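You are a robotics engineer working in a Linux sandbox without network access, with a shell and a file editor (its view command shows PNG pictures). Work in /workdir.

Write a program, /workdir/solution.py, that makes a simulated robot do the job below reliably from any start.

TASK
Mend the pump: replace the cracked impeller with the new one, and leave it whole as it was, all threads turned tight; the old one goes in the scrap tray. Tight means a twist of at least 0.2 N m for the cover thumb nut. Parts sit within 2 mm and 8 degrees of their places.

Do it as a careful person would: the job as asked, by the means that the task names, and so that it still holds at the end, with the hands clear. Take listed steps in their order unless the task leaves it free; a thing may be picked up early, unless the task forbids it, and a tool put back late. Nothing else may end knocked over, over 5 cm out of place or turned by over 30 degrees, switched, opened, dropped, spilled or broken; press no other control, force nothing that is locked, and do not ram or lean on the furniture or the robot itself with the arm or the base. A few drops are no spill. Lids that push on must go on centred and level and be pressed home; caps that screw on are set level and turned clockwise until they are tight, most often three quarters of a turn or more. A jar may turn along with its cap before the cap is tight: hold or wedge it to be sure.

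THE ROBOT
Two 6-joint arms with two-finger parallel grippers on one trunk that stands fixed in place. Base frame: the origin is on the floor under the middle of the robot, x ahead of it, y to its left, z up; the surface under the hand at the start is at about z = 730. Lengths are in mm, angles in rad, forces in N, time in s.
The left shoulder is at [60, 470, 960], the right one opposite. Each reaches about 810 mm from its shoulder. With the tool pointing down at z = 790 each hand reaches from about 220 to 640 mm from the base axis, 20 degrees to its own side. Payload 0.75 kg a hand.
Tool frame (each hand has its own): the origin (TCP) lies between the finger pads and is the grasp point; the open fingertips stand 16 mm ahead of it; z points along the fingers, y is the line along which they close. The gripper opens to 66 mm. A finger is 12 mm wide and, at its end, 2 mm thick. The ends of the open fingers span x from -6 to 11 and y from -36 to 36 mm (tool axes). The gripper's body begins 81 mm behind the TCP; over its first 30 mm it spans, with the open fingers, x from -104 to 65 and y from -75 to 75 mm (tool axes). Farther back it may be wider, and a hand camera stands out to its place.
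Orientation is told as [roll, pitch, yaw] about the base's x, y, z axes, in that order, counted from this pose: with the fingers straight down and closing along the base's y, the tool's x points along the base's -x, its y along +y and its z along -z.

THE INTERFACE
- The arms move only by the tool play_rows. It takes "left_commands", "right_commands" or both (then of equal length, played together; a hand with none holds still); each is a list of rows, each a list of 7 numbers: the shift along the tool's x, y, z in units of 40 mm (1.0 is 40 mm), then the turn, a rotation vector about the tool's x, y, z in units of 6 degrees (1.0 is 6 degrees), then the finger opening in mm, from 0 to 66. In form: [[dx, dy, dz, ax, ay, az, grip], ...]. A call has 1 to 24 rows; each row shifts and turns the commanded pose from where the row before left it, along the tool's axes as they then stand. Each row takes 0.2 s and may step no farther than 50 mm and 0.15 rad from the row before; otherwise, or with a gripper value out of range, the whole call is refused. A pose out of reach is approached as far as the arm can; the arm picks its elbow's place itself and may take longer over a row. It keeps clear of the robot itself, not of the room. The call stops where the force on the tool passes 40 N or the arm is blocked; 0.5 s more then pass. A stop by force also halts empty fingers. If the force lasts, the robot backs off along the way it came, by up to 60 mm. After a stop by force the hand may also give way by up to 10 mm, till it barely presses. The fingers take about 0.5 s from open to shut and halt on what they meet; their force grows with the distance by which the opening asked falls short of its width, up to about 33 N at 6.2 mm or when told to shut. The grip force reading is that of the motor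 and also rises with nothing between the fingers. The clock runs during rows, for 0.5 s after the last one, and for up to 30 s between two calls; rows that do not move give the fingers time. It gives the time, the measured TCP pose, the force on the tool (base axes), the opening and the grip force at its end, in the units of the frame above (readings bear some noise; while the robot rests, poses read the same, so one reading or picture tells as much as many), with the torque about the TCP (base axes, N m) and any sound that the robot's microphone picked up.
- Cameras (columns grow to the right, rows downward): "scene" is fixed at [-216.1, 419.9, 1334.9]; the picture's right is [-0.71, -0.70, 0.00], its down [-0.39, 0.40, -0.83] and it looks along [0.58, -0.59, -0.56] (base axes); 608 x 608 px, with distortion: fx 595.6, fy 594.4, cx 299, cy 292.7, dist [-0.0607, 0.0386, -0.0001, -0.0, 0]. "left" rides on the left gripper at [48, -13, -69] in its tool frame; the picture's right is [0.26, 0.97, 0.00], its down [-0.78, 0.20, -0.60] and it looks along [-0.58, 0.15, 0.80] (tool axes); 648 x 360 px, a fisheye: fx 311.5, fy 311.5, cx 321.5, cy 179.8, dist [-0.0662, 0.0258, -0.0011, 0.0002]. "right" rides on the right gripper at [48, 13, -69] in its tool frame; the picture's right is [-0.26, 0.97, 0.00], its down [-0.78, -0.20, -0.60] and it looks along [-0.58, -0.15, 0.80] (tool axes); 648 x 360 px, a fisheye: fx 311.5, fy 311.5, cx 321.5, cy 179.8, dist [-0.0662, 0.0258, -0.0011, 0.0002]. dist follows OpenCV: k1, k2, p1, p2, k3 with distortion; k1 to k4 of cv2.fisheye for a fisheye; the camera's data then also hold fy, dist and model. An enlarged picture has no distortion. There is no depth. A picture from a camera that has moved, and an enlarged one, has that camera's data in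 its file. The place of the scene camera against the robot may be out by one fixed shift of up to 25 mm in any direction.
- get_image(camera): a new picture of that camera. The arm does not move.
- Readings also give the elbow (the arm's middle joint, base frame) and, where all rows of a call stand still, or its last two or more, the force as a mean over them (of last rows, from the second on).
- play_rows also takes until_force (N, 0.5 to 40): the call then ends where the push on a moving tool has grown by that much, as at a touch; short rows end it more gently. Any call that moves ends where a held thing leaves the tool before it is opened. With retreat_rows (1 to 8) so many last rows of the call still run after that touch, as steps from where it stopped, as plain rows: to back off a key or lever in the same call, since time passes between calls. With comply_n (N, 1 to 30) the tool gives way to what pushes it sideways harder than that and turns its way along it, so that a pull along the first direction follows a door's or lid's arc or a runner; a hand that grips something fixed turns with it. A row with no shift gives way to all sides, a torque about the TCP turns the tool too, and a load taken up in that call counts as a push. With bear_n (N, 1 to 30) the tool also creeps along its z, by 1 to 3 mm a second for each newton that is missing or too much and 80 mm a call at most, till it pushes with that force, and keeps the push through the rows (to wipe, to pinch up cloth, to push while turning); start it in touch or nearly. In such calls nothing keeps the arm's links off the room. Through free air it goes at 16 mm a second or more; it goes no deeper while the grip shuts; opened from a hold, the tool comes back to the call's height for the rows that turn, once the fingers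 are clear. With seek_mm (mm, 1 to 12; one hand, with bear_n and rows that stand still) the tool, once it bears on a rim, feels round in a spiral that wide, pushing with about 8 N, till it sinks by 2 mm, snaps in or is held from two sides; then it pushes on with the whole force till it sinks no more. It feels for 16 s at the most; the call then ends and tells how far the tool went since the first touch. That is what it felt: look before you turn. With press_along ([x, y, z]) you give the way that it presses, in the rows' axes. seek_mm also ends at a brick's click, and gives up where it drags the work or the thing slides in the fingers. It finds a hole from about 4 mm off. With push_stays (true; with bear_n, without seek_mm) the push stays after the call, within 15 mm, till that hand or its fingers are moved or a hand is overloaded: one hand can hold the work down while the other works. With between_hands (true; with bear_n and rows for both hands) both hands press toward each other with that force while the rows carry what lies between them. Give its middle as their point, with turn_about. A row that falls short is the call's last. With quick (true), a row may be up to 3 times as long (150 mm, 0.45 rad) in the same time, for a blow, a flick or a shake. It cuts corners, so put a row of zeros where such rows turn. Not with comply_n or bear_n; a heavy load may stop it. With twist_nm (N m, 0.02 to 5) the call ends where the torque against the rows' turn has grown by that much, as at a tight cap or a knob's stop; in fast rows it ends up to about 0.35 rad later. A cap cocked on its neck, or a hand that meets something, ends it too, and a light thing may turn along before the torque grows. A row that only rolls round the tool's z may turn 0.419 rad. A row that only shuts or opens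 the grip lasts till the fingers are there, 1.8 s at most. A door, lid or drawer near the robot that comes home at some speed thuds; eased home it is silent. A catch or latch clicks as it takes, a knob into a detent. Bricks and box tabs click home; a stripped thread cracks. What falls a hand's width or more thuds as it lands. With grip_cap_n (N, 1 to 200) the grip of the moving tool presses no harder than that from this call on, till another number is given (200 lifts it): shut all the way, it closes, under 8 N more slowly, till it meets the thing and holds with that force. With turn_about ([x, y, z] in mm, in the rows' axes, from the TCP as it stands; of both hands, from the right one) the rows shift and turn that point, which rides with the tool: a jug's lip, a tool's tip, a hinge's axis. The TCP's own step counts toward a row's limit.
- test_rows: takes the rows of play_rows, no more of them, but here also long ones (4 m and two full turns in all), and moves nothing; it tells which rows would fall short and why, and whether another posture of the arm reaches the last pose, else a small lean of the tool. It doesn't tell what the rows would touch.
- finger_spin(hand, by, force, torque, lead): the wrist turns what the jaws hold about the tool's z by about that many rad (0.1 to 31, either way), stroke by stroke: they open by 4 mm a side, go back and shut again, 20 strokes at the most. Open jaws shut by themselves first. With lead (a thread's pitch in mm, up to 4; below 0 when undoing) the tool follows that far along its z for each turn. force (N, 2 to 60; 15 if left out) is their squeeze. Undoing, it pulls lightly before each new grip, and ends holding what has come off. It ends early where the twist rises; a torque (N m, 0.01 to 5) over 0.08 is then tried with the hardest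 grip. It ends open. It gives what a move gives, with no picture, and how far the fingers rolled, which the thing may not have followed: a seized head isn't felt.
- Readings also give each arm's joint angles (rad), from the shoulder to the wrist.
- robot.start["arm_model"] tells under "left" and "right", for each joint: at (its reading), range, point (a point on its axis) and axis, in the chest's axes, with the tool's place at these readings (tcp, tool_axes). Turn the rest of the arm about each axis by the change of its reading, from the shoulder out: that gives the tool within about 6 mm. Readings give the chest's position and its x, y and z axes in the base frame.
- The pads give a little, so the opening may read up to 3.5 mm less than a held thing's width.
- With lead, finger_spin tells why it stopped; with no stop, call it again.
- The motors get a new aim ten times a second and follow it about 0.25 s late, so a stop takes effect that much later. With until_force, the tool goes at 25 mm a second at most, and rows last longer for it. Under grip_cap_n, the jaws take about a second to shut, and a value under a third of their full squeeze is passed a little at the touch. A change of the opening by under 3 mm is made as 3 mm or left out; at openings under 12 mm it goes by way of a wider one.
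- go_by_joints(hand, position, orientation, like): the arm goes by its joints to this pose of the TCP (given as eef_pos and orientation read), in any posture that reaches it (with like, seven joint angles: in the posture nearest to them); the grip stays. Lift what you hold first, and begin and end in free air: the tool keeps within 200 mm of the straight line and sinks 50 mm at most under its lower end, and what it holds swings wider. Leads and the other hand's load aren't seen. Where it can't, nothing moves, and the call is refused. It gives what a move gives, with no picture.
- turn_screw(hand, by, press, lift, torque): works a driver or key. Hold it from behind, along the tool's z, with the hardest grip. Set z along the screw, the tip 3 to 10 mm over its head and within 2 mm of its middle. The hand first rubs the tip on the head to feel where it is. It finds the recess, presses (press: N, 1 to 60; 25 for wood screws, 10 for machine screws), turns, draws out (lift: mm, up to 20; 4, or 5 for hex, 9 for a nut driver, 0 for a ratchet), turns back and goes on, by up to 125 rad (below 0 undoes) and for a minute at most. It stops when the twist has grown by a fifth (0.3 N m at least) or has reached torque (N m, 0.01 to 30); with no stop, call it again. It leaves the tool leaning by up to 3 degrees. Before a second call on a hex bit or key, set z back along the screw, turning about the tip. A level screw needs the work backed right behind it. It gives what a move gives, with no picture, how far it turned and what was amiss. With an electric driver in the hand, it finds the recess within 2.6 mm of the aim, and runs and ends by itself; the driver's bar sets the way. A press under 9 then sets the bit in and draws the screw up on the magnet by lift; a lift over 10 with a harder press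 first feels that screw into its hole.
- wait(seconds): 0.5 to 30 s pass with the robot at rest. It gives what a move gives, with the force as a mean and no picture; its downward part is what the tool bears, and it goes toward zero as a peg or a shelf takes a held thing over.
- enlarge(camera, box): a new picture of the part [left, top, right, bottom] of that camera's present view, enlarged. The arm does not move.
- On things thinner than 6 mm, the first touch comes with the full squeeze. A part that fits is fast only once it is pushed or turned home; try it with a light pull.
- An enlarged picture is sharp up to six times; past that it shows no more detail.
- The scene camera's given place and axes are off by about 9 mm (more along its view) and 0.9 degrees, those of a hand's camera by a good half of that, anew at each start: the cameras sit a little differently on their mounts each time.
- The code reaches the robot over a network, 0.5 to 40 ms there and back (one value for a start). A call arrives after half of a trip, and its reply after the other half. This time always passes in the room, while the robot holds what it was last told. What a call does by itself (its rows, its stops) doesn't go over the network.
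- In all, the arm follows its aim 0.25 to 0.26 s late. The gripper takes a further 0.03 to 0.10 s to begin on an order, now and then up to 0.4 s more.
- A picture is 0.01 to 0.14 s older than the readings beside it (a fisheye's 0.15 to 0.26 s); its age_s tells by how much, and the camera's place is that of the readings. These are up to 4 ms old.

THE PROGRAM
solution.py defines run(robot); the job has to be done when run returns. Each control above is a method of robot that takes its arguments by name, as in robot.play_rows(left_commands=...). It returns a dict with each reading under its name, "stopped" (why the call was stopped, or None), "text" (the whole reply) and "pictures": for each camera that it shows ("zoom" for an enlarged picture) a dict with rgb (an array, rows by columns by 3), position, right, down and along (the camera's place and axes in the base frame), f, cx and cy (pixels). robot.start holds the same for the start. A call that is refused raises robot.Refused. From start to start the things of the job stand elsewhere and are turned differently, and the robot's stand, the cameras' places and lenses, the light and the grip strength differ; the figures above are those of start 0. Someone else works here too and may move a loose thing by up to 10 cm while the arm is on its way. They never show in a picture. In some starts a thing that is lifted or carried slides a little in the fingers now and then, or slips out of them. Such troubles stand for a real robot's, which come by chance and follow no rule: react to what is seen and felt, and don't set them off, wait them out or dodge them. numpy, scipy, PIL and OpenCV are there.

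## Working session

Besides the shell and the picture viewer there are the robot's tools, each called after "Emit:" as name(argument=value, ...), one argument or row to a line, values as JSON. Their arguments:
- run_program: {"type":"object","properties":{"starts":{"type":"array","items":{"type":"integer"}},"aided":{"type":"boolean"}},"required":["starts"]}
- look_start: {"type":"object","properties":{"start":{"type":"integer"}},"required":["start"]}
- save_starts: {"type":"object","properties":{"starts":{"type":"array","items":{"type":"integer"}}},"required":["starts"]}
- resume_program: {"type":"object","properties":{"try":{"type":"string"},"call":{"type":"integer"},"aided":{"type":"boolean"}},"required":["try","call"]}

Start 0 reads:
time_s: 0.0
left_eef_pos: [322.0, 148.4, 1041.0]
left_orientation: [0.01, 0.007, 0.0]
left_ft_force: [0.0, 0.5, 0.4]
left_moment: [-0.03, 0.01, -0.01]
left_opening: 66.0
left_finger_force: 0.1
left_joint angles: [0.888, 0.199, 0.0, 1.377, -0.002, 1.58, 0.887]
left_elbow: [134.0, 378.8, 1241.9]
right_eef_pos: [344.9, -79.8, 1012.2]
right_orientation: [-0.01, 0.008, 0.0]
right_ft_force: [-0.8, -0.5, 0.7]
right_moment: [0.0, 0.02, 0.0]
right_opening: 66.0
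right_finger_force: 0.0
right_joint angles: [0.939, 0.457, 0.0, 1.082, 0.0, 1.616, 0.939]
right_elbow: [169.8, -319.9, 1203.0]
chest position: [-0.1, 0.1, 960.1]
chest axes: [[1.0, 0.0, 0.0], [0.0, 1.0, 0.0], [0.0, 0.0, 1.0]]
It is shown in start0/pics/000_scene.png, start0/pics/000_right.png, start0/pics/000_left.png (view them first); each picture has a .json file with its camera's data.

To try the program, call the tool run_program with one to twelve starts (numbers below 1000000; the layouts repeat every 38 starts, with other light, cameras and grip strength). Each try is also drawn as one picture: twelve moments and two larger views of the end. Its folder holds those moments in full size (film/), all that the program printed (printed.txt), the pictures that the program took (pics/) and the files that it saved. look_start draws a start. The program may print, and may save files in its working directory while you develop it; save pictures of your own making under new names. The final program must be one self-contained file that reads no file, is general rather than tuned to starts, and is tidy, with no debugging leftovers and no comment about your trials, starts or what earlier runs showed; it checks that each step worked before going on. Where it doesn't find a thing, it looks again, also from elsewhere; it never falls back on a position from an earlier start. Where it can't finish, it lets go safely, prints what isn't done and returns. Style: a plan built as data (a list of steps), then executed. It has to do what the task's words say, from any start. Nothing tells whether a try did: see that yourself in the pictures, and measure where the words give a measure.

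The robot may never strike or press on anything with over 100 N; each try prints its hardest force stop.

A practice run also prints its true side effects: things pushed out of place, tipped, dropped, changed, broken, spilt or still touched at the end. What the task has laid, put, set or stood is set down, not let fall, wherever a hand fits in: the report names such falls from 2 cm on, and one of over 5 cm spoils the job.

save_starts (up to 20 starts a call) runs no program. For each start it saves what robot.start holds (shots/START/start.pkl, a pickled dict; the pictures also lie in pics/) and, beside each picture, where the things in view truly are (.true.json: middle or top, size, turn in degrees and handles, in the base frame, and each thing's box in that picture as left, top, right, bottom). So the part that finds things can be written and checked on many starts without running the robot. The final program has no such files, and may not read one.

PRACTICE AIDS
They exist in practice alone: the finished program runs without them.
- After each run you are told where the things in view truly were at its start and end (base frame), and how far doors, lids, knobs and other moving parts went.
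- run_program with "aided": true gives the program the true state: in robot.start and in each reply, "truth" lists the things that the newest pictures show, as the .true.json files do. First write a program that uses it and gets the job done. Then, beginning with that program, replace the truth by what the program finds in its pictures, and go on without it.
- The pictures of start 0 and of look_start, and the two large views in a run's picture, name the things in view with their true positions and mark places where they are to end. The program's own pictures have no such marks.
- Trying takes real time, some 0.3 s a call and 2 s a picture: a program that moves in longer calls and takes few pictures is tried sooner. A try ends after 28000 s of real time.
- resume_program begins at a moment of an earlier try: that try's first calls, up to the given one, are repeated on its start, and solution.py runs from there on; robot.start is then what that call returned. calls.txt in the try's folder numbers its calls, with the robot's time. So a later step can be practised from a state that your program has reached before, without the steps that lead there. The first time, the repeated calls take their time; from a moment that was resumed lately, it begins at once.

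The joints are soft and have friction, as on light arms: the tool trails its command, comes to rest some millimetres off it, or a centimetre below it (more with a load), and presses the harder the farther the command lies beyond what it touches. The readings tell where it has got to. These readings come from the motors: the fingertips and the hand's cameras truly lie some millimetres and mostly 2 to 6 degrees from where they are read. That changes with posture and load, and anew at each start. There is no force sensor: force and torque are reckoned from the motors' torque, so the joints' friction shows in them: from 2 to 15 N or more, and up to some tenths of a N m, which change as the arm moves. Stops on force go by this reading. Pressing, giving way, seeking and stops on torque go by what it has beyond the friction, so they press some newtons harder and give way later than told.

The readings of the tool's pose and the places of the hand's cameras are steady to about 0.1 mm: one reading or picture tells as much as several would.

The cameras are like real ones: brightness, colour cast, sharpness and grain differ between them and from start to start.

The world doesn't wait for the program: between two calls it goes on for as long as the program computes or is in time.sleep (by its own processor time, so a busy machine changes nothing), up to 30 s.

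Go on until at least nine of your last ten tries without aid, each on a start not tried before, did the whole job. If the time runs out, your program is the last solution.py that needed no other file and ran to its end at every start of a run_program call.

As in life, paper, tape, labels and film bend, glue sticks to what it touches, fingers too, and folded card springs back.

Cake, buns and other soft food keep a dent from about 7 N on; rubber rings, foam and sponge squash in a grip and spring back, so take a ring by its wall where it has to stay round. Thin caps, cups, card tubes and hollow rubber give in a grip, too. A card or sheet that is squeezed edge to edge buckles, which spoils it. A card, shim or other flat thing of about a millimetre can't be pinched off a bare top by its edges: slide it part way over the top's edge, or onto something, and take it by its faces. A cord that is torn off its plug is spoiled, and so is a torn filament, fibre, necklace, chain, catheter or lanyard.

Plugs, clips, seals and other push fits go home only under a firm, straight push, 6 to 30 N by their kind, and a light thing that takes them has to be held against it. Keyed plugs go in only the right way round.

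```bash
cd /workdir; ls -laR . | head -50; cat start0/pics/*.json
```

```text
.:
total 16
drwxr-xr-x  4 agent agent 4096 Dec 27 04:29 .
drwxr-xr-x 22 root  root  4096 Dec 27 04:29 ..
drwxr-xr-x  2 agent agent 4096 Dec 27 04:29 pics
drwxr-xr-x  3 agent agent 4096 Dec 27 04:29 start0

./pics:
total 8
drwxr-xr-x 2 agent agent 4096 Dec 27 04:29 .
drwxr-xr-x 4 agent agent 4096 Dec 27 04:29 ..

./start0:
total 12
drwxr-xr-x 3 agent agent 4096 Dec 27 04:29 .
drwxr-xr-x 4 agent agent 4096 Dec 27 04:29 ..
drwxr-xr-x 2 agent agent 4096 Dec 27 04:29 pics

./start0/pics:
total 1368
drwxr-xr-x 2 agent agent   4096 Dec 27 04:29 .
drwxr-xr-x 3 agent agent   4096 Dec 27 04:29 ..
-rw-r--r-- 1 agent agent    272 Jan  1  1970 000_left.json
-rw-r--r-- 1 agent agent 384916 Jan  1  1970 000_left.png
-rw-r--r-- 1 agent agent    274 Jan  1  1970 000_right.json
-rw-r--r-- 1 agent agent 379544 Jan  1  1970 000_right.png
-rw-r--r-- 1 agent agent    273 Jan  1  1970 000_scene.json
-rw-r--r-- 1 agent agent 610747 Jan  1  1970 000_scene.png
{"position": [274.7, 135.3, 1112.1], "right": [-0.2557, 0.9667, 0.0135], "down": [0.7805, 0.1982, 0.593], "along": [0.5705, 0.1621, -0.8051], "f": 311.5, "cx": 321.5, "cy": 179.8, "fy": 311.5, "dist": [-0.0662, 0.0258, -0.0011, 0.0002], "model": "fisheye", "age_s": 0.207}{"position": [298.5, -66.3, 1081.0], "right": [0.2556, 0.9667, -0.0125], "down": [0.7812, -0.1989, 0.5917], "along": [0.5695, -0.161, -0.8061], "f": 311.5, "cx": 321.5, "cy": 179.8, "fy": 311.5, "dist": [-0.0662, 0.0258, -0.0011, 0.0002], "model": "fisheye", "age_s": 0.229}{"position": [-216.1, 419.9, 1334.9], "right": [-0.7097, -0.7045, 0.0], "down": [-0.393, 0.3959, -0.8299], "along": [0.5847, -0.589, -0.5579], "f": 595.6, "cx": 299.0, "cy": 292.7, "fy": 594.4, "dist": [-0.0607, 0.0386, -0.0001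, -0.0, 0], "model": "radial", "age_s": 0.042}
```

View /workdir/start0/pics/000_scene.png

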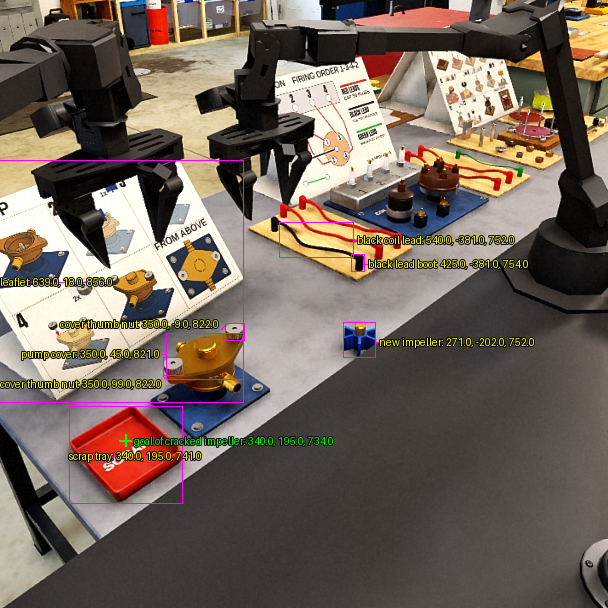

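View /workdir/start0/pics/000_left.png

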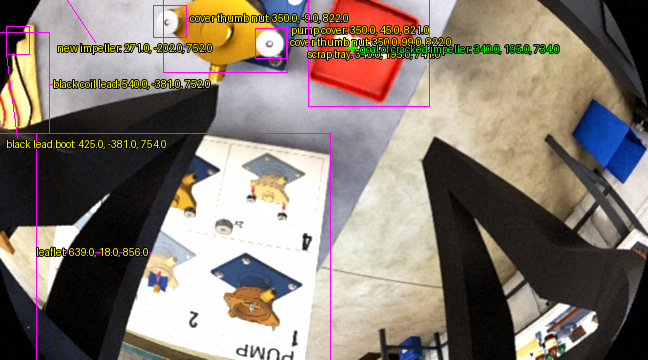

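View /workdir/start0/pics/000_right.png

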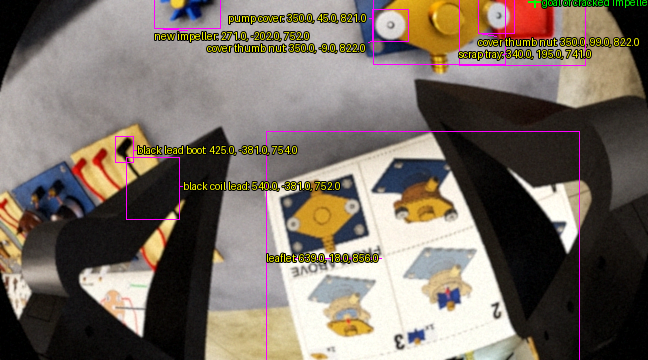

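Emit:
save_starts(
  starts=[0,1,2,3,4,5,6,7,8,9,10,11,12,13,14,15,16,17,18,19],
)

```text
shots/0: start.pkl, pics/000_scene.true.json, pics/000_right.true.json, pics/000_left.true.json
shots/1: start.pkl, pics/000_scene.true.json, pics/000_right.true.json, pics/000_left.true.json
shots/2: start.pkl, pics/000_scene.true.json, pics/000_right.true.json, pics/000_left.true.json
shots/3: start.pkl, pics/000_scene.true.json, pics/000_right.true.json, pics/000_left.true.json
shots/4: start.pkl, pics/000_scene.true.json, pics/000_right.true.json, pics/000_left.true.json
shots/5: start.pkl, pics/000_scene.true.json, pics/000_right.true.json, pics/000_left.true.json
shots/6: start.pkl, pics/000_scene.true.json, pics/000_right.true.json, pics/000_left.true.json
shots/7: start.pkl, pics/000_scene.true.json, pics/000_right.true.json, pics/000_left.true.json
shots/8: start.pkl, pics/000_scene.true.json, pics/000_right.true.json, pics/000_left.true.json
shots/9: start.pkl, pics/000_scene.true.json, pics/000_right.true.json, pics/000_left.true.json
shots/10: start.pkl, pics/000_scene.true.json, pics/000_right.true.json, pics/000_left.true.json
shots/11: start.pkl, pics/000_scene.true.json, pics/000_right.true.json, pics/000_left.true.json
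shots/12: start.pkl, pics/000_scene.true.json, pics/000_right.true.json, pics/000_left.true.json
shots/13: start.pkl, pics/000_scene.true.json, pics/000_right.true.json, pics/000_left.true.json
shots/14: start.pkl, pics/000_scene.true.json, pics/000_right.true.json, pics/000_left.true.json
shots/15: start.pkl, pics/000_scene.true.json, pics/000_right.true.json, pics/000_left.true.json
shots/16: start.pkl, pics/000_scene.true.json, pics/000_right.true.json, pics/000_left.true.json
shots/17: start.pkl, pics/000_scene.true.json, pics/000_right.true.json, pics/000_left.true.json
shots/18: start.pkl, pics/000_scene.true.json, pics/000_right.true.json, pics/000_left.true.json
shots/19: start.pkl, pics/000_scene.true.json, pics/000_right.true.json, pics/000_left.true.json
```

Emit:
look_start(
  start=1,
)

```text
time_s: 0.0
left_eef_pos: [334.7, 116.0, 983.3]
left_orientation: [0.011, 0.005, -0.002]
left_ft_force: [-0.3, -0.7, 0.2]
left_moment: [0.0, -0.01, -0.01]
left_opening: 66.0
left_finger_force: 0.1
left_joint angles: [0.911, 0.33, 0.0, 1.381, -0.002, 1.445, 0.909]
left_elbow: [154.0, 349.1, 1224.9]
right_eef_pos: [328.4, -132.6, 1038.8]
right_orientation: [-0.009, 0.009, 0.0]
right_ft_force: [0.7, -0.6, 0.1]
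right_moment: [-0.02, 0.0, 0.0]
right_opening: 66.0
right_finger_force: 0.1
right_joint angles: [0.899, 0.257, 0.0, 1.304, 0.002, 1.595, 0.897]
right_elbow: [142.9, -365.9, 1235.1]
chest position: [-0.0, -0.2, 959.8]
chest axes: [[1.0, 0.0, 0.0], [0.0, 1.0, 0.0], [0.0, 0.0, 1.0]]
pictures: runs/002_start1/pics/000_scene.png, runs/002_start1/pics/000_right.png, runs/002_start1/pics/000_left.png
```

```bash
cd /workdir; ls shots/0 shots/0/pics; cat shots/0/pics/000_scene.true.json; echo; python3 -c "
import pickle
d=pickle.load(open('shots/0/start.pkl','rb'))
for k,v in d.items():
    if k=='pictures':
        for c,p in v.items(): print(c,{a:(b.shape if a=='rgb' else b) for a,b in p.items()})
    else: print(k,repr(v))
"; nproc; free -g; python3 -V; python3 -c "import cv2,scipy,numpy;print(cv2.__version__,scipy.__version__,numpy.__version__)"; pip list 2>/dev/null
```

```text
shots/0:
pics
start.pkl

shots/0/pics:
000_left.json
000_left.png
000_left.true.json
000_right.json
000_right.png
000_right.true.json
000_scene.json
000_scene.png
000_scene.true.json
{"time_s": 0.0, "things": [{"name": "new impeller", "centre": [271.0, -202.0, 752.0], "size": [58.0, 51.0, 44.0], "yaw": 128.0, "tilt": 0, "foot_top_z": [730.0, 774.0], "box": [343, 322, 375, 357]}, {"name": "pump cover", "centre": [350.0, 45.0, 821.0], "size": [130.0, 76.0, 22.0], "yaw": -90.0, "tilt": 0, "foot_top_z": [810.0, 831.0], "box": [166, 333, 243, 379]}, {"name": "cover thumb nut", "centre": [350.0, 99.0, 822.0], "size": [26.0, 26.0, 14.0], "yaw": -90.0, "tilt": 0, "foot_top_z": [815.0, 829.0], "box": [163, 357, 183, 375]}, {"name": "cover thumb nut", "centre": [350.0, -9.0, 822.0], "size": [26.0, 26.0, 14.0], "yaw": -90.0, "tilt": 0, "foot_top_z": [815.0, 829.0], "box": [225, 323, 244, 340]}, {"name": "pump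 scrap", "top": [340.0, 195.0, 734.0], "size": [92.0, 112.0], "yaw": -90.0}, {"name": "scrap tray", "centre": [340.0, 195.0, 741.0], "size": [100.0, 120.0, 22.0], "yaw": -90.0, "tilt": 0, "foot_top_z": [730.0, 752.0], "box": [69, 406, 182, 503]}, {"name": "leaflet", "centre": [639.0, 18.0, 856.0], "size": [420.0, 215.0, 251.0], "yaw": -82.0, "tilt": 0, "foot_top_z": [730.0, 981.0], "box": [-22, 160, 243, 402]}, {"name": "black lead boot", "centre": [425.0, -381.0, 754.0], "size": [26.0, 16.0, 32.0], "yaw": 0.0, "tilt": 0, "foot_top_z": [738.0, 770.0], "box": [351, 254, 364, 271]}, {"name": "black coil lead", "centre": [540.0, -381.0, 752.0], "corners": [[643.0, -381.0, 762.0], [643.0, -381.0, 762.0], [437.0, -381.0, 762.0], [437.0, -381.0, 762.0]], "top_z": 763.0, "box": [279, 222, 353, 257]}]}
stopped None
text 'time_s: 0.0\nleft_eef_pos: [322.0, 148.4, 1041.0]\nleft_orientation: [0.01, 0.007, 0.0]\nleft_ft_force: [0.0, 0.5, 0.4]\nleft_moment: [-0.03, 0.01, -0.01]\nleft_opening: 66.0\nleft_finger_force: 0.1\nleft_joint angles: [0.888, 0.199, 0.0, 1.377, -0.002, 1.58, 0.887]\nleft_elbow: [134.0, 378.8, 1241.9]\nright_eef_pos: [344.9, -79.8, 1012.2]\nright_orientation: [-0.01, 0.008, 0.0]\nright_ft_force: [-0.8, -0.5, 0.7]\nright_moment: [0.0, 0.02, 0.0]\nright_opening: 66.0\nright_finger_force: 0.0\nright_joint angles: [0.939, 0.457, 0.0, 1.082, 0.0, 1.616, 0.939]\nright_elbow: [169.8, -319.9, 1203.0]\nchest position: [-0.1, 0.1, 960.1]\nchest axes: [[1.0, 0.0, 0.0], [0.0, 1.0, 0.0], [0.0, 0.0, 1.0]]'
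time_s 0.0
left_eef_pos [322.0, 148.4, 1041.0]
left_orientation [0.01, 0.007, 0.0]
left_ft_force [0.0, 0.5, 0.4]
left_moment [-0.03, 0.01, -0.01]
left_opening 66.0
left_finger_force 0.1
left_joint angles [0.888, 0.199, 0.0, 1.377, -0.002, 1.58, 0.887]
left_elbow [134.0, 378.8, 1241.9]
right_eef_pos [344.9, -79.8, 1012.2]
right_orientation [-0.01, 0.008, 0.0]
right_ft_force [-0.8, -0.5, 0.7]
right_moment [0.0, 0.02, 0.0]
right_opening 66.0
right_finger_force 0.0
right_joint angles [0.939, 0.457, 0.0, 1.082, 0.0, 1.616, 0.939]
right_elbow [169.8, -319.9, 1203.0]
chest position [-0.1, 0.1, 960.1]
chest axes [[1.0, 0.0, 0.0], [0.0, 1.0, 0.0], [0.0, 0.0, 1.0]]
scene {'position': array([-216.1,  419.9, 1334.9]), 'right': array([-0.7097, -0.7045,  0.    ]), 'down': array([-0.393 ,  0.3959, -0.8299]), 'along': array([ 0.5847, -0.589 , -0.5579]), 'f': 595.6, 'cx': 299.0, 'cy': 292.7, 'fy': 594.4, 'dist': array([-0.0607,  0.0386, -0.0001, -0.    ,  0.    ]), 'model': 'radial', 'age_s': 0.042, 'rgb': (608, 608, 3)}
right {'position': array([ 298.5,  -66.3, 1081. ]), 'right': array([ 0.2556,  0.9667, -0.0125]), 'down': array([ 0.7812, -0.1989,  0.5917]), 'along': array([ 0.5695, -0.161 , -0.8061]), 'f': 311.5, 'cx': 321.5, 'cy': 179.8, 'fy': 311.5, 'dist': array([-0.0662,  0.0258, -0.0011,  0.0002]), 'model': 'fisheye', 'age_s': 0.229, 'rgb': (360, 648, 3)}
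left {'position': array([ 274.7,  135.3, 1112.1]), 'right': array([-0.2557,  0.9667,  0.0135]), 'down': array([0.7805, 0.1982, 0.593 ]), 'along': array([ 0.5705,  0.1621, -0.8051]), 'f': 311.5, 'cx': 321.5, 'cy': 179.8, 'fy': 311.5, 'dist': array([-0.0662,  0.0258, -0.0011,  0.0002]), 'model': 'fisheye', 'age_s': 0.207, 'rgb': (360, 648, 3)}
arm_model {'left': {'at': [0.88767, 0.19879, 0.0, 1.37741, -0.00105, 1.57882, 0.8868], 'range': [[-3.05433, 3.05433], [-1.81514, 1.22173], [0.0, 0.0], [0.03491, 3.10669], [-3.05433, 3.05433], [-1.8326, 2.19911], [-3.05433, 3.05433]], 'point': [[60.0, 470.0, -48.0], [60.0, 470.0, 0.0], [60.0, 470.0, 0.0], [134.3, 378.8, 282.3], [260.5, 223.6, 281.2], [323.6, 146.1, 280.7], [322.8, 147.2, 175.9]], 'axis': [[0.0, 0.0, -1.0], [0.7756, 0.6312, 0.0], [0.0, 0.0, 0.0], [0.7756, 0.6312, 0.0], [-0.6312, 0.7756, 0.0055], [0.7756, 0.6312, 0.0011], [0.0077, -0.0111, 0.9999]], 'slides': [False, False, False, False, False, False, False], 'tcp': [322.1, 148.3, 80.9], 'tool_axes': [[-1.0, 0.0001, 0.0069], [0.0002, 0.9999, 0.0111], [-0.0069, 0.0111, -0.9999]]}, 'right': {'at': [0.93969, 0.45797, 0.0, 1.08176, 0.00087, 1.61583, 0.93846], 'range': [[-3.05433, 3.05433], [-1.81514, 1.22173], [0.0, 0.0], [0.03491, 3.10669], [-3.05433, 3.05433], [-1.8326, 2.19911], [-3.05433, 3.05433]], 'point': [[60.0, -470.0, -48.1], [60.0, -470.0, 0.0], [60.0, -470.0, 0.0], [169.8, -319.8, 242.7], [287.7, -158.4, 249.0], [346.7, -77.7, 252.1], [345.8, -78.8, 147.3]], 'axis': [[0.0, 0.0, 1.0], [-0.8074, 0.59, 0.0], [0.0, 0.0, 0.0], [-0.8074, 0.59, 0.0], [0.5897, 0.807, 0.031], [-0.8074, 0.59, 0.0008], [-0.0089, -0.0108, -0.9999]], 'slides': [False, False, False, False, False, False, False], 'tcp': [345.0, -79.8, 52.3], 'tool_axes': [[-1.0, -0.0005, 0.0081], [-0.0005, 0.9999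, -0.0108], [-0.0081, -0.0108, -0.9999]]}}
2
               total        used        free      shared  buff/cache   available
Mem:               3           0           3           0           0           3
Swap:              0           0           0
Python 3.13.15
4.12.0 1.16.1 2.3.5
```

Emit:
save_starts(
  starts=[20,21,22,23,24,25,26,27,28,29,30,31,32,33,34,35,36,37],
)

```text
shots/20: start.pkl, pics/000_scene.true.json, pics/000_right.true.json, pics/000_left.true.json
shots/21: start.pkl, pics/000_scene.true.json, pics/000_right.true.json, pics/000_left.true.json
shots/22: start.pkl, pics/000_scene.true.json, pics/000_right.true.json, pics/000_left.true.json
shots/23: start.pkl, pics/000_scene.true.json, pics/000_right.true.json, pics/000_left.true.json
shots/24: start.pkl, pics/000_scene.true.json, pics/000_right.true.json, pics/000_left.true.json
shots/25: start.pkl, pics/000_scene.true.json, pics/000_right.true.json, pics/000_left.true.json
shots/26: start.pkl, pics/000_scene.true.json, pics/000_right.true.json, pics/000_left.true.json
shots/27: start.pkl, pics/000_scene.true.json, pics/000_right.true.json, pics/000_left.true.json
shots/28: start.pkl, pics/000_scene.true.json, pics/000_right.true.json, pics/000_left.true.json
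shots/29: start.pkl, pics/000_scene.true.json, pics/000_right.true.json, pics/000_left.true.json
shots/30: start.pkl, pics/000_scene.true.json, pics/000_right.true.json, pics/000_left.true.json
shots/31: start.pkl, pics/000_scene.true.json, pics/000_right.true.json, pics/000_left.true.json
shots/32: start.pkl, pics/000_scene.true.json, pics/000_right.true.json, pics/000_left.true.json
shots/33: start.pkl, pics/000_scene.true.json, pics/000_right.true.json, pics/000_left.true.json
shots/34: start.pkl, pics/000_scene.true.json, pics/000_right.true.json, pics/000_left.true.json
shots/35: start.pkl, pics/000_scene.true.json, pics/000_right.true.json, pics/000_left.true.json
shots/36: start.pkl, pics/000_scene.true.json, pics/000_right.true.json, pics/000_left.true.json
shots/37: start.pkl, pics/000_scene.true.json, pics/000_right.true.json, pics/000_left.true.json
```

View /workdir/runs/002_start1/pics/000_scene.png

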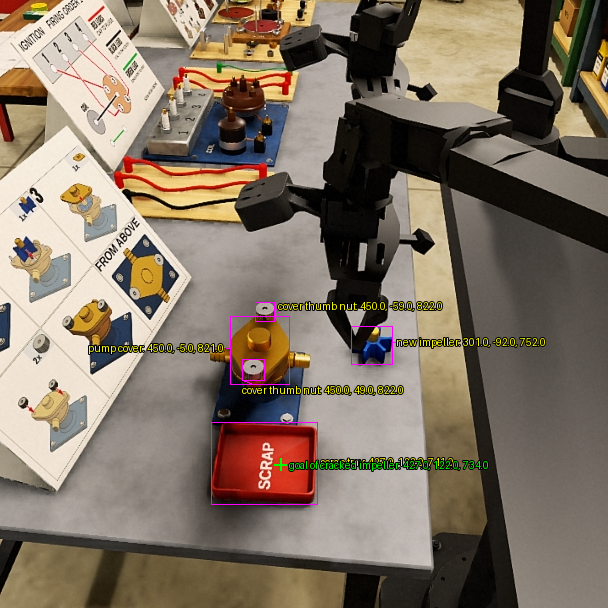

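```bash
cd /workdir; cat > tab.py <<'E'
import pickle,json,numpy as np
for s in range(38):
    d=pickle.load(open(f'shots/{s}/start.pkl','rb'))
    th={}
    for c in ['scene','left','right']:
        for t in json.load(open(f'shots/{s}/pics/000_{c}.true.json'))['things']:
            k=(t['name'],tuple(t.get('centre',t.get('top'))))
            th[k]=t
    print('##',s,'cam',d['pictures']['scene']['position'],d['pictures']['scene']['rgb'].shape,round(d['pictures']['scene']['f']),d['pictures']['left']['rgb'].shape,d['pictures']['left']['f'],'L',d['left_eef_pos'],'R',d['right_eef_pos'],d['chest position'])
    print('    ','; '.join(f"{t['name']} {[int(x) for x in t.get('centre',t.get('top'))]} y{t.get('yaw')}" for t in th.values() if t['name'] not in('pump scrap',)))
E
python3 tab.py
cat > mont.py <<'E'
import sys,cv2,numpy as np
def mont(files,out,cols,w=None):
    ims=[cv2.imread(f) if isinstance(f,str) else f for f in files]
    if w: ims=[cv2.resize(i,(w,int(i.shape[0]*w/i.shape[1])),interpolation=cv2.INTER_AREA if w<i.shape[1] else cv2.INTER_CUBIC) for i in ims]
    H=max(i.shape[0] for i in ims);W=max(i.shape[1] for i in ims)
    rows=(len(ims)+cols-1)//cols
    o=np.zeros((rows*H,cols*W,3),np.uint8)
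    for k,i in enumerate(ims):
        o[k//cols*H:k//cols*H+i.shape[0],k%cols*W:k%cols*W+i.shape[1]]=i
    cv2.imwrite(out,o)
if __name__=='__main__':
    mont(sys.argv[4:],sys.argv[1],int(sys.argv[2]),int(sys.argv[3]) or None)
E
mkdir -p v; python3 mont.py v/m1.png 4 480 shots/{0..11}/pics/000_scene.png
```

```text
## 0 cam [-216.1  419.9 1334.9] (608, 608, 3) 596 (360, 648, 3) 311.5 L [322.0, 148.4, 1041.0] R [344.9, -79.8, 1012.2] [-0.1, 0.1, 960.1]
     new impeller [271, -202, 752] y128.0; pump cover [350, 45, 821] y-90.0; cover thumb nut [350, 99, 822] y-90.0; cover thumb nut [350, -9, 822] y-90.0; scrap tray [340, 195, 741] y-90.0; leaflet [639, 18, 856] y-82.0; black lead boot [425, -381, 754] y0.0; black coil lead [540, -381, 752] yNone
## 1 cam [ 349.5  603.7 1415.3] (608, 608, 3) 664 (360, 648, 3) 311.5 L [334.7, 116.0, 983.3] R [328.4, -132.6, 1038.8] [-0.0, -0.2, 959.8]
     new impeller [301, -92, 752] y128.0; pump cover [450, -5, 821] y-90.0; cover thumb nut [450, 49, 822] y-90.0; cover thumb nut [450, -59, 822] y-90.0; scrap tray [427, 122, 741] y-88.0
## 2 cam [ 197.6  974.4 1466.5] (608, 608, 3) 779 (360, 648, 3) 311.5 L [334.7, 116.9, 983.2] R [312.8, -166.3, 1061.1] [0.0, -0.1, 960.1]
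     new impeller [253, -212, 752] y-68.0; pump cover [400, -5, 821] y-90.0; cover thumb nut [400, 49, 822] y-90.0; cover thumb nut [400, -59, 822] y-90.0; scrap tray [422, 145, 741] y-56.0; leaflet [677, -108, 856] y-99.0
## 3 cam [-110.4  305.1 1371.2] (608, 608, 3) 692 (360, 648, 3) 311.5 L [280.4, 73.7, 1055.7] R [375.4, -183.8, 1005.6] [0.1, -0.1, 960.1]
     new impeller [519, -143, 752] y23.0; pump cover [450, -5, 821] y-90.0; cover thumb nut [450, 49, 822] y-90.0; cover thumb nut [450, -59, 822] y-90.0; scrap tray [357, -139, 741] y-20.0; black lead boot [525, -431, 754] y0.0; red lead boot [525, -493, 754] y0.0; black coil lead [640, -431, 752] yNone; leaflet [771, -98, 856] y-77.0
## 4 cam [ 227.5 -564.7 1419.7] (608, 608, 3) 641 (360, 648, 3) 311.5 L [327.1, 134.8, 1005.5] R [325.4, -140.2, 1015.5] [-0.0, 0.0, 960.1]
     new impeller [456, -138, 752] y-150.0; pump cover [450, -5, 821] y-90.0; cover thumb nut [450, 49, 822] y-90.0; cover thumb nut [450, -59, 822] y-90.0; scrap tray [440, 145, 741] y-90.0; black lead boot [525, -431, 754] y0.0; leaflet [723, -95, 856] y-92.0
## 5 cam [ 396.8  512.  1460.8] (608, 608, 3) 615 (360, 648, 3) 311.5 L [328.3, 133.1, 1004.7] R [327.9, -133.7, 1060.9] [-0.1, 0.1, 959.9]
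     new impeller [411, -136, 752] y-131.0; pump cover [450, -5, 821] y-90.0; cover thumb nut [450, 49, 822] y-90.0; cover thumb nut [450, -59, 822] y-90.0; scrap tray [440, 145, 741] y-90.0
## 6 cam [ 210.4 1010.7 1495.8] (608, 608, 3) 779 (360, 648, 3) 311.5 L [413.5, 307.8, 1061.1] R [343.2, -86.1, 982.6] [-0.2, -0.1, 960.0]
     new impeller [541, -96, 752] y-111.0; pump cover [450, 95, 821] y-90.0; cover thumb nut [450, 149, 822] y-90.0; cover thumb nut [450, 41, 822] y-90.0; scrap tray [440, 245, 741] y-90.0; black lead boot [525, -331, 754] y0.0; red lead boot [525, -393, 754] y0.0
## 7 cam [ 241.6  815.4 1598.8] (608, 608, 3) 779 (360, 648, 3) 311.5 L [350.5, 52.4, 1034.3] R [332.5, -253.9, 1052.1] [-0.0, -0.0, 959.9]
     new impeller [315, -167, 752] y-31.0; pump cover [450, -105, 821] y-90.0; cover thumb nut [450, -51, 822] y-90.0; cover thumb nut [450, -159, 822] y-90.0; scrap tray [486, 41, 741] y-52.0; black lead boot [525, -531, 754] y0.0
## 8 cam [ 266.7  578.6 1436.5] (608, 608, 3) 632 (360, 648, 3) 311.5 L [308.4, 174.9, 1082.6] R [345.2, -77.8, 1002.6] [-0.1, -0.1, 960.1]
     new impeller [473, -46, 752] y-53.0; pump cover [500, 95, 821] y-90.0; cover thumb nut [500, 149, 822] y-90.0; cover thumb nut [500, 41, 822] y-90.0; black lead boot [575, -331, 754] y0.0; scrap tray [542, 236, 741] y84.0
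## 9 cam [-435.2  482.7 1479.2] (608, 608, 3) 779 (360, 648, 3) 311.5 L [260.2, 127.6, 1090.4] R [388.4, -154.6, 983.1] [0.2, -0.1, 959.9]
     new impeller [405, -123, 752] y-92.0; pump cover [450, -5, 821] y-90.0; cover thumb nut [450, 49, 822] y-90.0; cover thumb nut [450, -59, 822] y-90.0; black lead boot [525, -431, 754] y0.0; scrap tray [472, 140, 741] y12.0; leaflet [760, -31, 856] y-72.0; red lead boot [525, -493, 754] y0.0; black coil lead [640, -431, 752] yNone
## 10 cam [ 152.7   -2.6 1673.6] (608, 608, 3) 779 (360, 648, 3) 311.5 L [321.2, 149.7, 1049.7] R [332.4, -121.7, 982.9] [0.1, 0.1, 959.9]
     new impeller [377, -107, 752] y-139.0; pump cover [350, 45, 821] y-90.0; cover thumb nut [350, 99, 822] y-90.0; cover thumb nut [350, -9, 822] y-90.0; scrap tray [381, 188, 741] y-167.0; black lead boot [425, -381, 754] y0.0; leaflet [643, -62, 856] y-92.0; red lead boot [425, -443, 754] y0.0; black coil lead [540, -381, 752] yNone
## 11 cam [-164.9  313.1 1405.6] (608, 608, 3) 689 (360, 648, 3) 311.5 L [272.7, 100.5, 1062.1] R [326.6, -137.1, 1059.9] [-0.2, -0.0, 960.0]
     new impeller [409, -118, 752] y-52.0; pump cover [400, 45, 821] y-90.0; cover thumb nut [400, 99, 822] y-90.0; cover thumb nut [400, -9, 822] y-90.0; scrap tray [289, -95, 741] y0.0; black lead boot [475, -381, 754] y0.0; leaflet [660, -23, 856] y-75.0
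## 12 cam [-216.8  556.2 1304.7] (608, 608, 3) 706 (360, 648, 3) 311.5 L [307.3, 283.9, 1113.5] R [288.3, 22.4, 980.8] [0.1, 0.0, 960.0]
     new impeller [313, -19, 752] y4.0; pump cover [350, 145, 821] y-90.0; cover thumb nut [350, 199, 822] y-90.0; cover thumb nut [350, 91, 822] y-90.0; scrap tray [340, 295, 741] y-90.0; black lead boot [425, -281, 754] y0.0; leaflet [678, 84, 856] y-82.0; red lead boot [425, -343, 754] y0.0; black coil lead [540, -281, 752] yNone
## 13 cam [ 140.7 -553.3 1300.3] (608, 608, 3) 768 (360, 648, 3) 311.5 L [313.3, 166.5, 1088.9] R [282.1, -66.3, 1055.3] [0.2, 0.1, 960.1]
     new impeller [387, -110, 752] y43.0; pump cover [350, 45, 821] y-90.0; cover thumb nut [350, 99, 822] y-90.0; cover thumb nut [350, -9, 822] y-90.0; scrap tray [340, 195, 741] y-90.0; leaflet [647, 28, 856] y-92.0
## 14 cam [ 185.6 -577.3 1328. ] (608, 608, 3) 779 (360, 648, 3) 311.5 L [317.6, 321.4, 1043.6] R [285.6, -46.5, 1039.1] [0.0, -0.1, 960.0]
     new impeller [296, 128, 752] y-105.0; pump cover [400, 95, 821] y-90.0; cover thumb nut [400, 149, 822] y-90.0; cover thumb nut [400, 41, 822] y-90.0; scrap tray [446, 231, 741] y-177.0
## 15 cam [ 255.  -510.9 1461.3] (608, 608, 3) 607 (360, 648, 3) 311.5 L [403.5, 275.4, 1004.7] R [347.4, -67.9, 1013.9] [-0.1, -0.1, 960.1]
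     new impeller [508, -63, 752] y-98.0; pump cover [400, 45, 821] y-90.0; cover thumb nut [400, 99, 822] y-90.0; cover thumb nut [400, -9, 822] y-90.0; scrap tray [350, 165, 741] y-88.0; leaflet [698, 1, 856] y-82.0; black lead boot [475, -381, 754] y0.0
## 16 cam [ 173.2 -423.5 1376.5] (608, 608, 3) 716 (360, 648, 3) 311.5 L [353.1, 225.3, 1048.3] R [286.9, -42.3, 1070.3] [0.1, -0.1, 959.9]
     new impeller [423, -78, 752] y-127.0; pump cover [450, 95, 821] y-90.0; cover thumb nut [450, 149, 822] y-90.0; cover thumb nut [450, 41, 822] y-90.0; scrap tray [440, 245, 741] y-90.0; leaflet [674, 80, 856] y-92.0
## 17 cam [ 391.8  527.4 1380.1] (608, 608, 3) 635 (360, 648, 3) 311.5 L [285.4, 52.6, 1039.8] R [355.2, -221.2, 1062.0] [-0.0, -0.1, 959.9]
     new impeller [480, -230, 752] y3.0; pump cover [450, -55, 821] y-90.0; cover thumb nut [450, -1, 822] y-90.0; cover thumb nut [450, -109, 822] y-90.0; scrap tray [440, 95, 741] y-90.0; black lead boot [525, -481, 754] y0.0; leaflet [705, -107, 856] y-108.0
## 18 cam [ 387.8 -673.6 1342.5] (608, 608, 3) 608 (360, 648, 3) 311.5 L [324.8, 142.2, 1042.6] R [323.7, -143.8, 1061.9] [-0.0, 0.0, 960.0]
     new impeller [454, -130, 752] y149.0; pump cover [450, -5, 821] y-90.0; cover thumb nut [450, 49, 822] y-90.0; cover thumb nut [450, -59, 822] y-90.0; scrap tray [454, 130, 741] y88.0
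## 19 cam [ 143.    -2.2 1672.6] (608, 608, 3) 704 (360, 648, 3) 311.5 L [365.4, 204.1, 1044.9] R [338.6, -101.5, 1036.3] [0.1, -0.1, 959.9]
     new impeller [300, -174, 752] y-72.0; pump cover [350, 45, 821] y-90.0; cover thumb nut [350, 99, 822] y-90.0; cover thumb nut [350, -9, 822] y-90.0; scrap tray [359, 189, 741] y111.0; leaflet [621, -43, 856] y-92.0; black lead boot [425, -381, 754] y0.0; black coil lead [540, -381, 752] yNone; red lead boot [425, -443, 754] y0.0
## 20 cam [  47.6  655.  1348. ] (608, 608, 3) 779 (360, 648, 3) 311.5 L [294.9, 196.6, 1109.3] R [284.1, -57.5, 1067.5] [-0.0, -0.0, 959.9]
     new impeller [364, 32, 752] y149.0; pump cover [500, 95, 821] y-90.0; cover thumb nut [500, 149, 822] y-90.0; cover thumb nut [500, 41, 822] y-90.0; scrap tray [490, 245, 741] y-90.0
## 21 cam [-170.6 -452.9 1805.7] (608, 608, 3) 779 (360, 648, 3) 311.5 L [365.6, 337.7, 1046.6] R [350.6, -49.3, 1028.7] [0.1, 0.1, 960.1]
     new impeller [240, -7, 752] y105.0; pump cover [400, 95, 821] y-90.0; cover thumb nut [400, 149, 822] y-90.0; cover thumb nut [400, 41, 822] y-90.0; scrap tray [424, 243, 741] y18.0; black lead boot [475, -331, 754] y0.0
## 22 cam [ 286.2 -532.2 1480.2] (608, 608, 3) 644 (360, 648, 3) 311.5 L [313.1, 166.4, 1061.1] R [338.8, -102.0, 982.9] [-0.1, -0.1, 960.0]
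     new impeller [349, -55, 752] y10.0; pump cover [450, 95, 821] y-90.0; cover thumb nut [450, 149, 822] y-90.0; cover thumb nut [450, 41, 822] y-90.0; scrap tray [489, -95, 741] y61.0; black lead boot [525, -331, 754] y0.0; red lead boot [525, -393, 754] y0.0; black coil lead [640, -331, 752] yNone
## 23 cam [ 107.4  127.  1622.6] (608, 608, 3) 779 (360, 648, 3) 311.5 L [321.7, 267.2, 1092.5] R [289.6, -17.2, 1036.3] [0.0, 0.1, 960.0]
     new impeller [476, 199, 752] y-74.0; pump cover [350, 95, 821] y-90.0; cover thumb nut [350, 149, 822] y-90.0; cover thumb nut [350, 41, 822] y-90.0; scrap tray [353, 228, 741] y0.0; leaflet [644, 101, 856] y-92.0; black lead boot [425, -331, 754] y0.0
## 24 cam [ 213.7 -738.4 1368.5] (608, 608, 3) 691 (360, 648, 3) 311.5 L [270.0, 105.5, 1071.1] R [322.7, -145.6, 1017.5] [-0.1, -0.0, 960.0]
     new impeller [260, -98, 752] y-46.0; pump cover [400, -55, 821] y-90.0; cover thumb nut [400, -1, 822] y-90.0; cover thumb nut [400, -109, 822] y-90.0; scrap tray [415, 92, 741] y127.0; leaflet [714, -114, 856] y-85.0; black lead boot [475, -481, 754] y0.0
## 25 cam [ 235.8  944.4 1520.9] (608, 608, 3) 779 (360, 648, 3) 311.5 L [298.1, 192.4, 1105.8] R [288.6, -29.4, 1047.4] [0.0, 0.2, 959.8]
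     new impeller [432, 88, 752] y145.0; pump cover [350, 45, 821] y-90.0; cover thumb nut [350, 99, 822] y-90.0; cover thumb nut [350, -9, 822] y-90.0; scrap tray [340, 195, 741] y-90.0; leaflet [656, -66, 856] y-102.0
## 26 cam [ 157.3 -891.3 1513.3] (608, 608, 3) 779 (360, 648, 3) 311.5 L [321.2, 149.7, 1026.4] R [328.4, -133.1, 1025.4] [0.1, 0.0, 960.0]
     new impeller [423, -206, 752] y8.0; pump cover [400, 45, 821] y-90.0; cover thumb nut [400, 99, 822] y-90.0; cover thumb nut [400, -9, 822] y-90.0; scrap tray [390, 195, 741] y-90.0; black lead boot [475, -381, 754] y0.0; red lead boot [475, -443, 754] y0.0
## 27 cam [  83.8 -194.9 1550.2] (608, 608, 3) 660 (360, 648, 3) 311.5 L [434.0, 323.5, 1049.0] R [341.0, -95.4, 1042.7] [-0.1, 0.0, 960.1]
     new impeller [388, -89, 752] y-6.0; pump cover [450, 95, 821] y-90.0; cover thumb nut [450, 149, 822] y-90.0; cover thumb nut [450, 41, 822] y-90.0; scrap tray [471, 231, 741] y103.0
## 28 cam [ -22.5 -509.5 1783.8] (608, 608, 3) 779 (360, 648, 3) 311.5 L [401.6, 274.7, 1061.7] R [341.4, -92.8, 982.4] [-0.2, -0.1, 959.9]
     new impeller [482, -19, 752] y148.0; pump cover [400, 95, 821] y-90.0; cover thumb nut [400, 149, 822] y-90.0; cover thumb nut [400, 41, 822] y-90.0; scrap tray [418, 245, 741] y-61.0; black lead boot [475, -331, 754] y0.0; leaflet [675, 3, 856] y-91.0; red lead boot [475, -393, 754] y0.0; black coil lead [590, -331, 752] yNone; red lead boot [475, -455, 754] y0.0
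## 29 cam [ 232.9  585.9 1446.7] (608, 608, 3) 731 (360, 648, 3) 311.5 L [325.5, 262.6, 1084.8] R [353.6, -16.1, 981.0] [0.2, -0.1, 960.0]
     new impeller [423, -75, 752] y169.0; pump cover [450, 145, 821] y-90.0; cover thumb nut [450, 199, 822] y-90.0; cover thumb nut [450, 91, 822] y-90.0; scrap tray [440, 295, 741] y-90.0; black lead boot [525, -281, 754] y0.0; leaflet [693, 98, 856] y-96.0; red lead boot [525, -343, 754] y0.0
## 30 cam [ 352.   585.2 1474. ] (608, 608, 3) 574 (360, 648, 3) 311.5 L [266.1, 116.7, 1080.4] R [282.2, -67.5, 1046.5] [-0.0, -0.0, 960.0]
     new impeller [287, -163, 752] y-113.0; pump cover [350, 45, 821] y-90.0; cover thumb nut [350, 99, 822] y-90.0; cover thumb nut [350, -9, 822] y-90.0; scrap tray [340, 195, 741] y-90.0; black lead boot [425, -381, 754] y0.0
## 31 cam [ 249.1  319.  1661. ] (608, 608, 3) 626 (360, 648, 3) 311.5 L [401.2, 438.1, 1051.4] R [289.7, -17.4, 1049.6] [0.1, 0.0, 960.0]
     new impeller [338, -43, 752] y22.0; pump cover [400, 145, 821] y-90.0; cover thumb nut [400, 199, 822] y-90.0; cover thumb nut [400, 91, 822] y-90.0; scrap tray [390, 295, 741] y-90.0
## 32 cam [ 120.4 -874.1 1592.6] (608, 608, 3) 779 (360, 648, 3) 311.5 L [338.0, 105.5, 1016.6] R [368.3, -198.9, 1033.1] [-0.1, 0.1, 960.2]
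     new impeller [498, -123, 752] y170.0; pump cover [400, -5, 821] y-90.0; cover thumb nut [400, 49, 822] y-90.0; cover thumb nut [400, -59, 822] y-90.0; scrap tray [413, 134, 741] y3.0; black lead boot [475, -431, 754] y0.0; leaflet [686, -74, 856] y-83.0; red lead boot [475, -493, 754] y0.0; black coil lead [590, -431, 752] yNone
## 33 cam [-300.8  452.4 1705.3] (608, 608, 3) 779 (360, 648, 3) 311.5 L [357.5, 217.8, 1057.5] R [283.6, -60.1, 1050.4] [-0.0, -0.1, 960.0]
     new impeller [365, -164, 752] y-122.0; pump cover [350, 45, 821] y-90.0; cover thumb nut [350, 99, 822] y-90.0; cover thumb nut [350, -9, 822] y-90.0; scrap tray [340, 195, 741] y-90.0; leaflet [659, 22, 856] y-79.0
## 34 cam [ 336.1 -727.4 1333.5] (608, 608, 3) 484 (360, 648, 3) 311.5 L [325.8, 139.1, 1008.3] R [328.8, -131.2, 1031.0] [0.1, -0.0, 960.0]
     new impeller [299, -46, 752] y11.0; pump cover [450, -5, 821] y-90.0; cover thumb nut [450, 49, 822] y-90.0; cover thumb nut [450, -59, 822] y-90.0; scrap tray [440, 145, 741] y-90.0; black lead boot [525, -431, 754] y0.0
## 35 cam [-164.8  502.4 1416.7] (608, 608, 3) 758 (360, 648, 3) 311.5 L [406.4, 380.3, 1016.9] R [350.7, -47.3, 1008.8] [0.0, -0.1, 959.9]
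     new impeller [327, -68, 752] y-57.0; pump cover [350, 95, 821] y-90.0; cover thumb nut [350, 149, 822] y-90.0; cover thumb nut [350, 41, 822] y-90.0; scrap tray [356, 234, 741] y-109.0; leaflet [623, 44, 856] y-72.0; black lead boot [425, -331, 754] y0.0; black coil lead [540, -331, 752] yNone; red lead boot [425, -393, 754] y0.0
## 36 cam [ 125.6   23.6 1704.8] (608, 608, 3) 639 (360, 648, 3) 311.5 L [309.6, 172.4, 1112.8] R [344.4, -80.0, 1033.9] [-0.1, -0.0, 960.0]
     new impeller [214, 16, 752] y-21.0; pump cover [350, 45, 821] y-90.0; cover thumb nut [350, 99, 822] y-90.0; cover thumb nut [350, -9, 822] y-90.0; leaflet [624, -61, 856] y-98.0; scrap tray [352, 198, 741] y144.0; black lead boot [425, -381, 754] y0.0
## 37 cam [ 151.7  905.3 1569.8] (608, 608, 3) 779 (360, 648, 3) 311.5 L [374.8, 186.2, 1015.2] R [334.0, -118.6, 1029.2] [0.0, -0.2, 960.2]
     new impeller [266, -69, 752] y172.0; pump cover [400, -5, 821] y-90.0; cover thumb nut [400, 49, 822] y-90.0; cover thumb nut [400, -59, 822] y-90.0; scrap tray [390, 145, 741] y-90.0; leaflet [694, -95, 856] y-96.0; black lead boot [475, -431, 754] y0.0
```

View /workdir/v/m1.png

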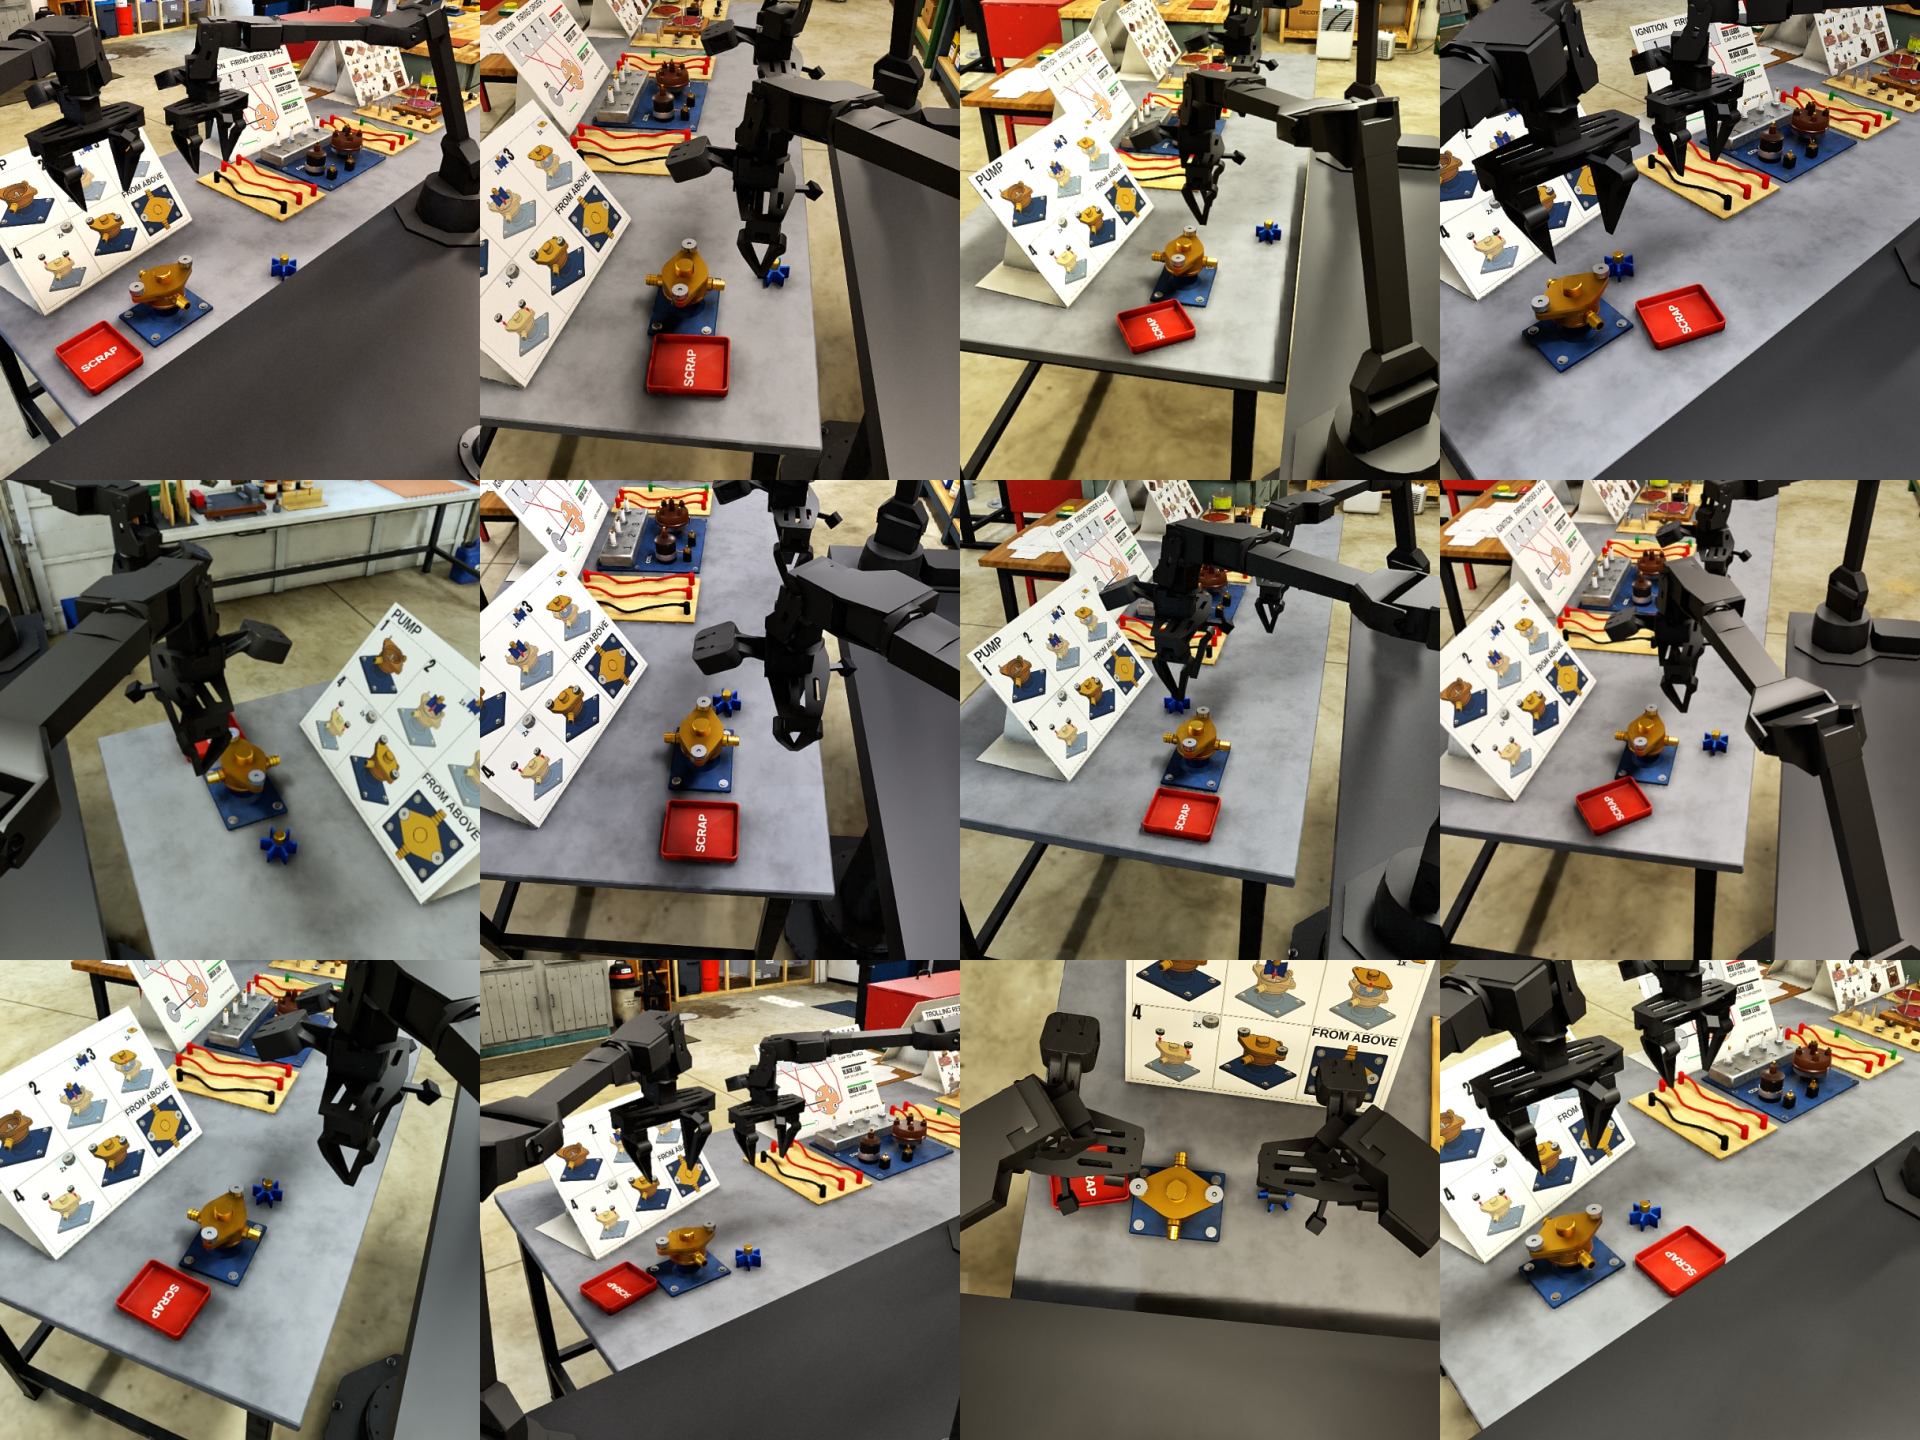

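```bash
cd /workdir; cat > solution.py <<'E'
import numpy as np, cv2, json
def run(robot):
    print([m for m in dir(robot) if not m.startswith('_')])
    tr=robot.start['truth']
    print(json.dumps(tr)[:3000] if not isinstance(tr,str) else tr)
    things = tr['scene'] if isinstance(tr,dict) and 'scene' in tr else tr
    if isinstance(things,dict): things=things.get('things',things)
    for t in things:
        if t['name'] in('leaflet','pump cover','new impeller') and 'box' in t:
            b=t['box']
            if isinstance(b,dict): b=b.get('scene')
            if b is None: continue
            m=25 if t['name']=='pump cover' else 8
            b=[max(0,b[0]-m),max(0,b[1]-m),min(607,b[2]+m),min(607,b[3]+m)]
            r=robot.enlarge(camera='scene',box=b)
            print(t['name'],b,r['text'],{k:(v.shape if k=='rgb' else v) for k,v in r['pictures']['zoom'].items()})
E
```

```text
(no output)
```

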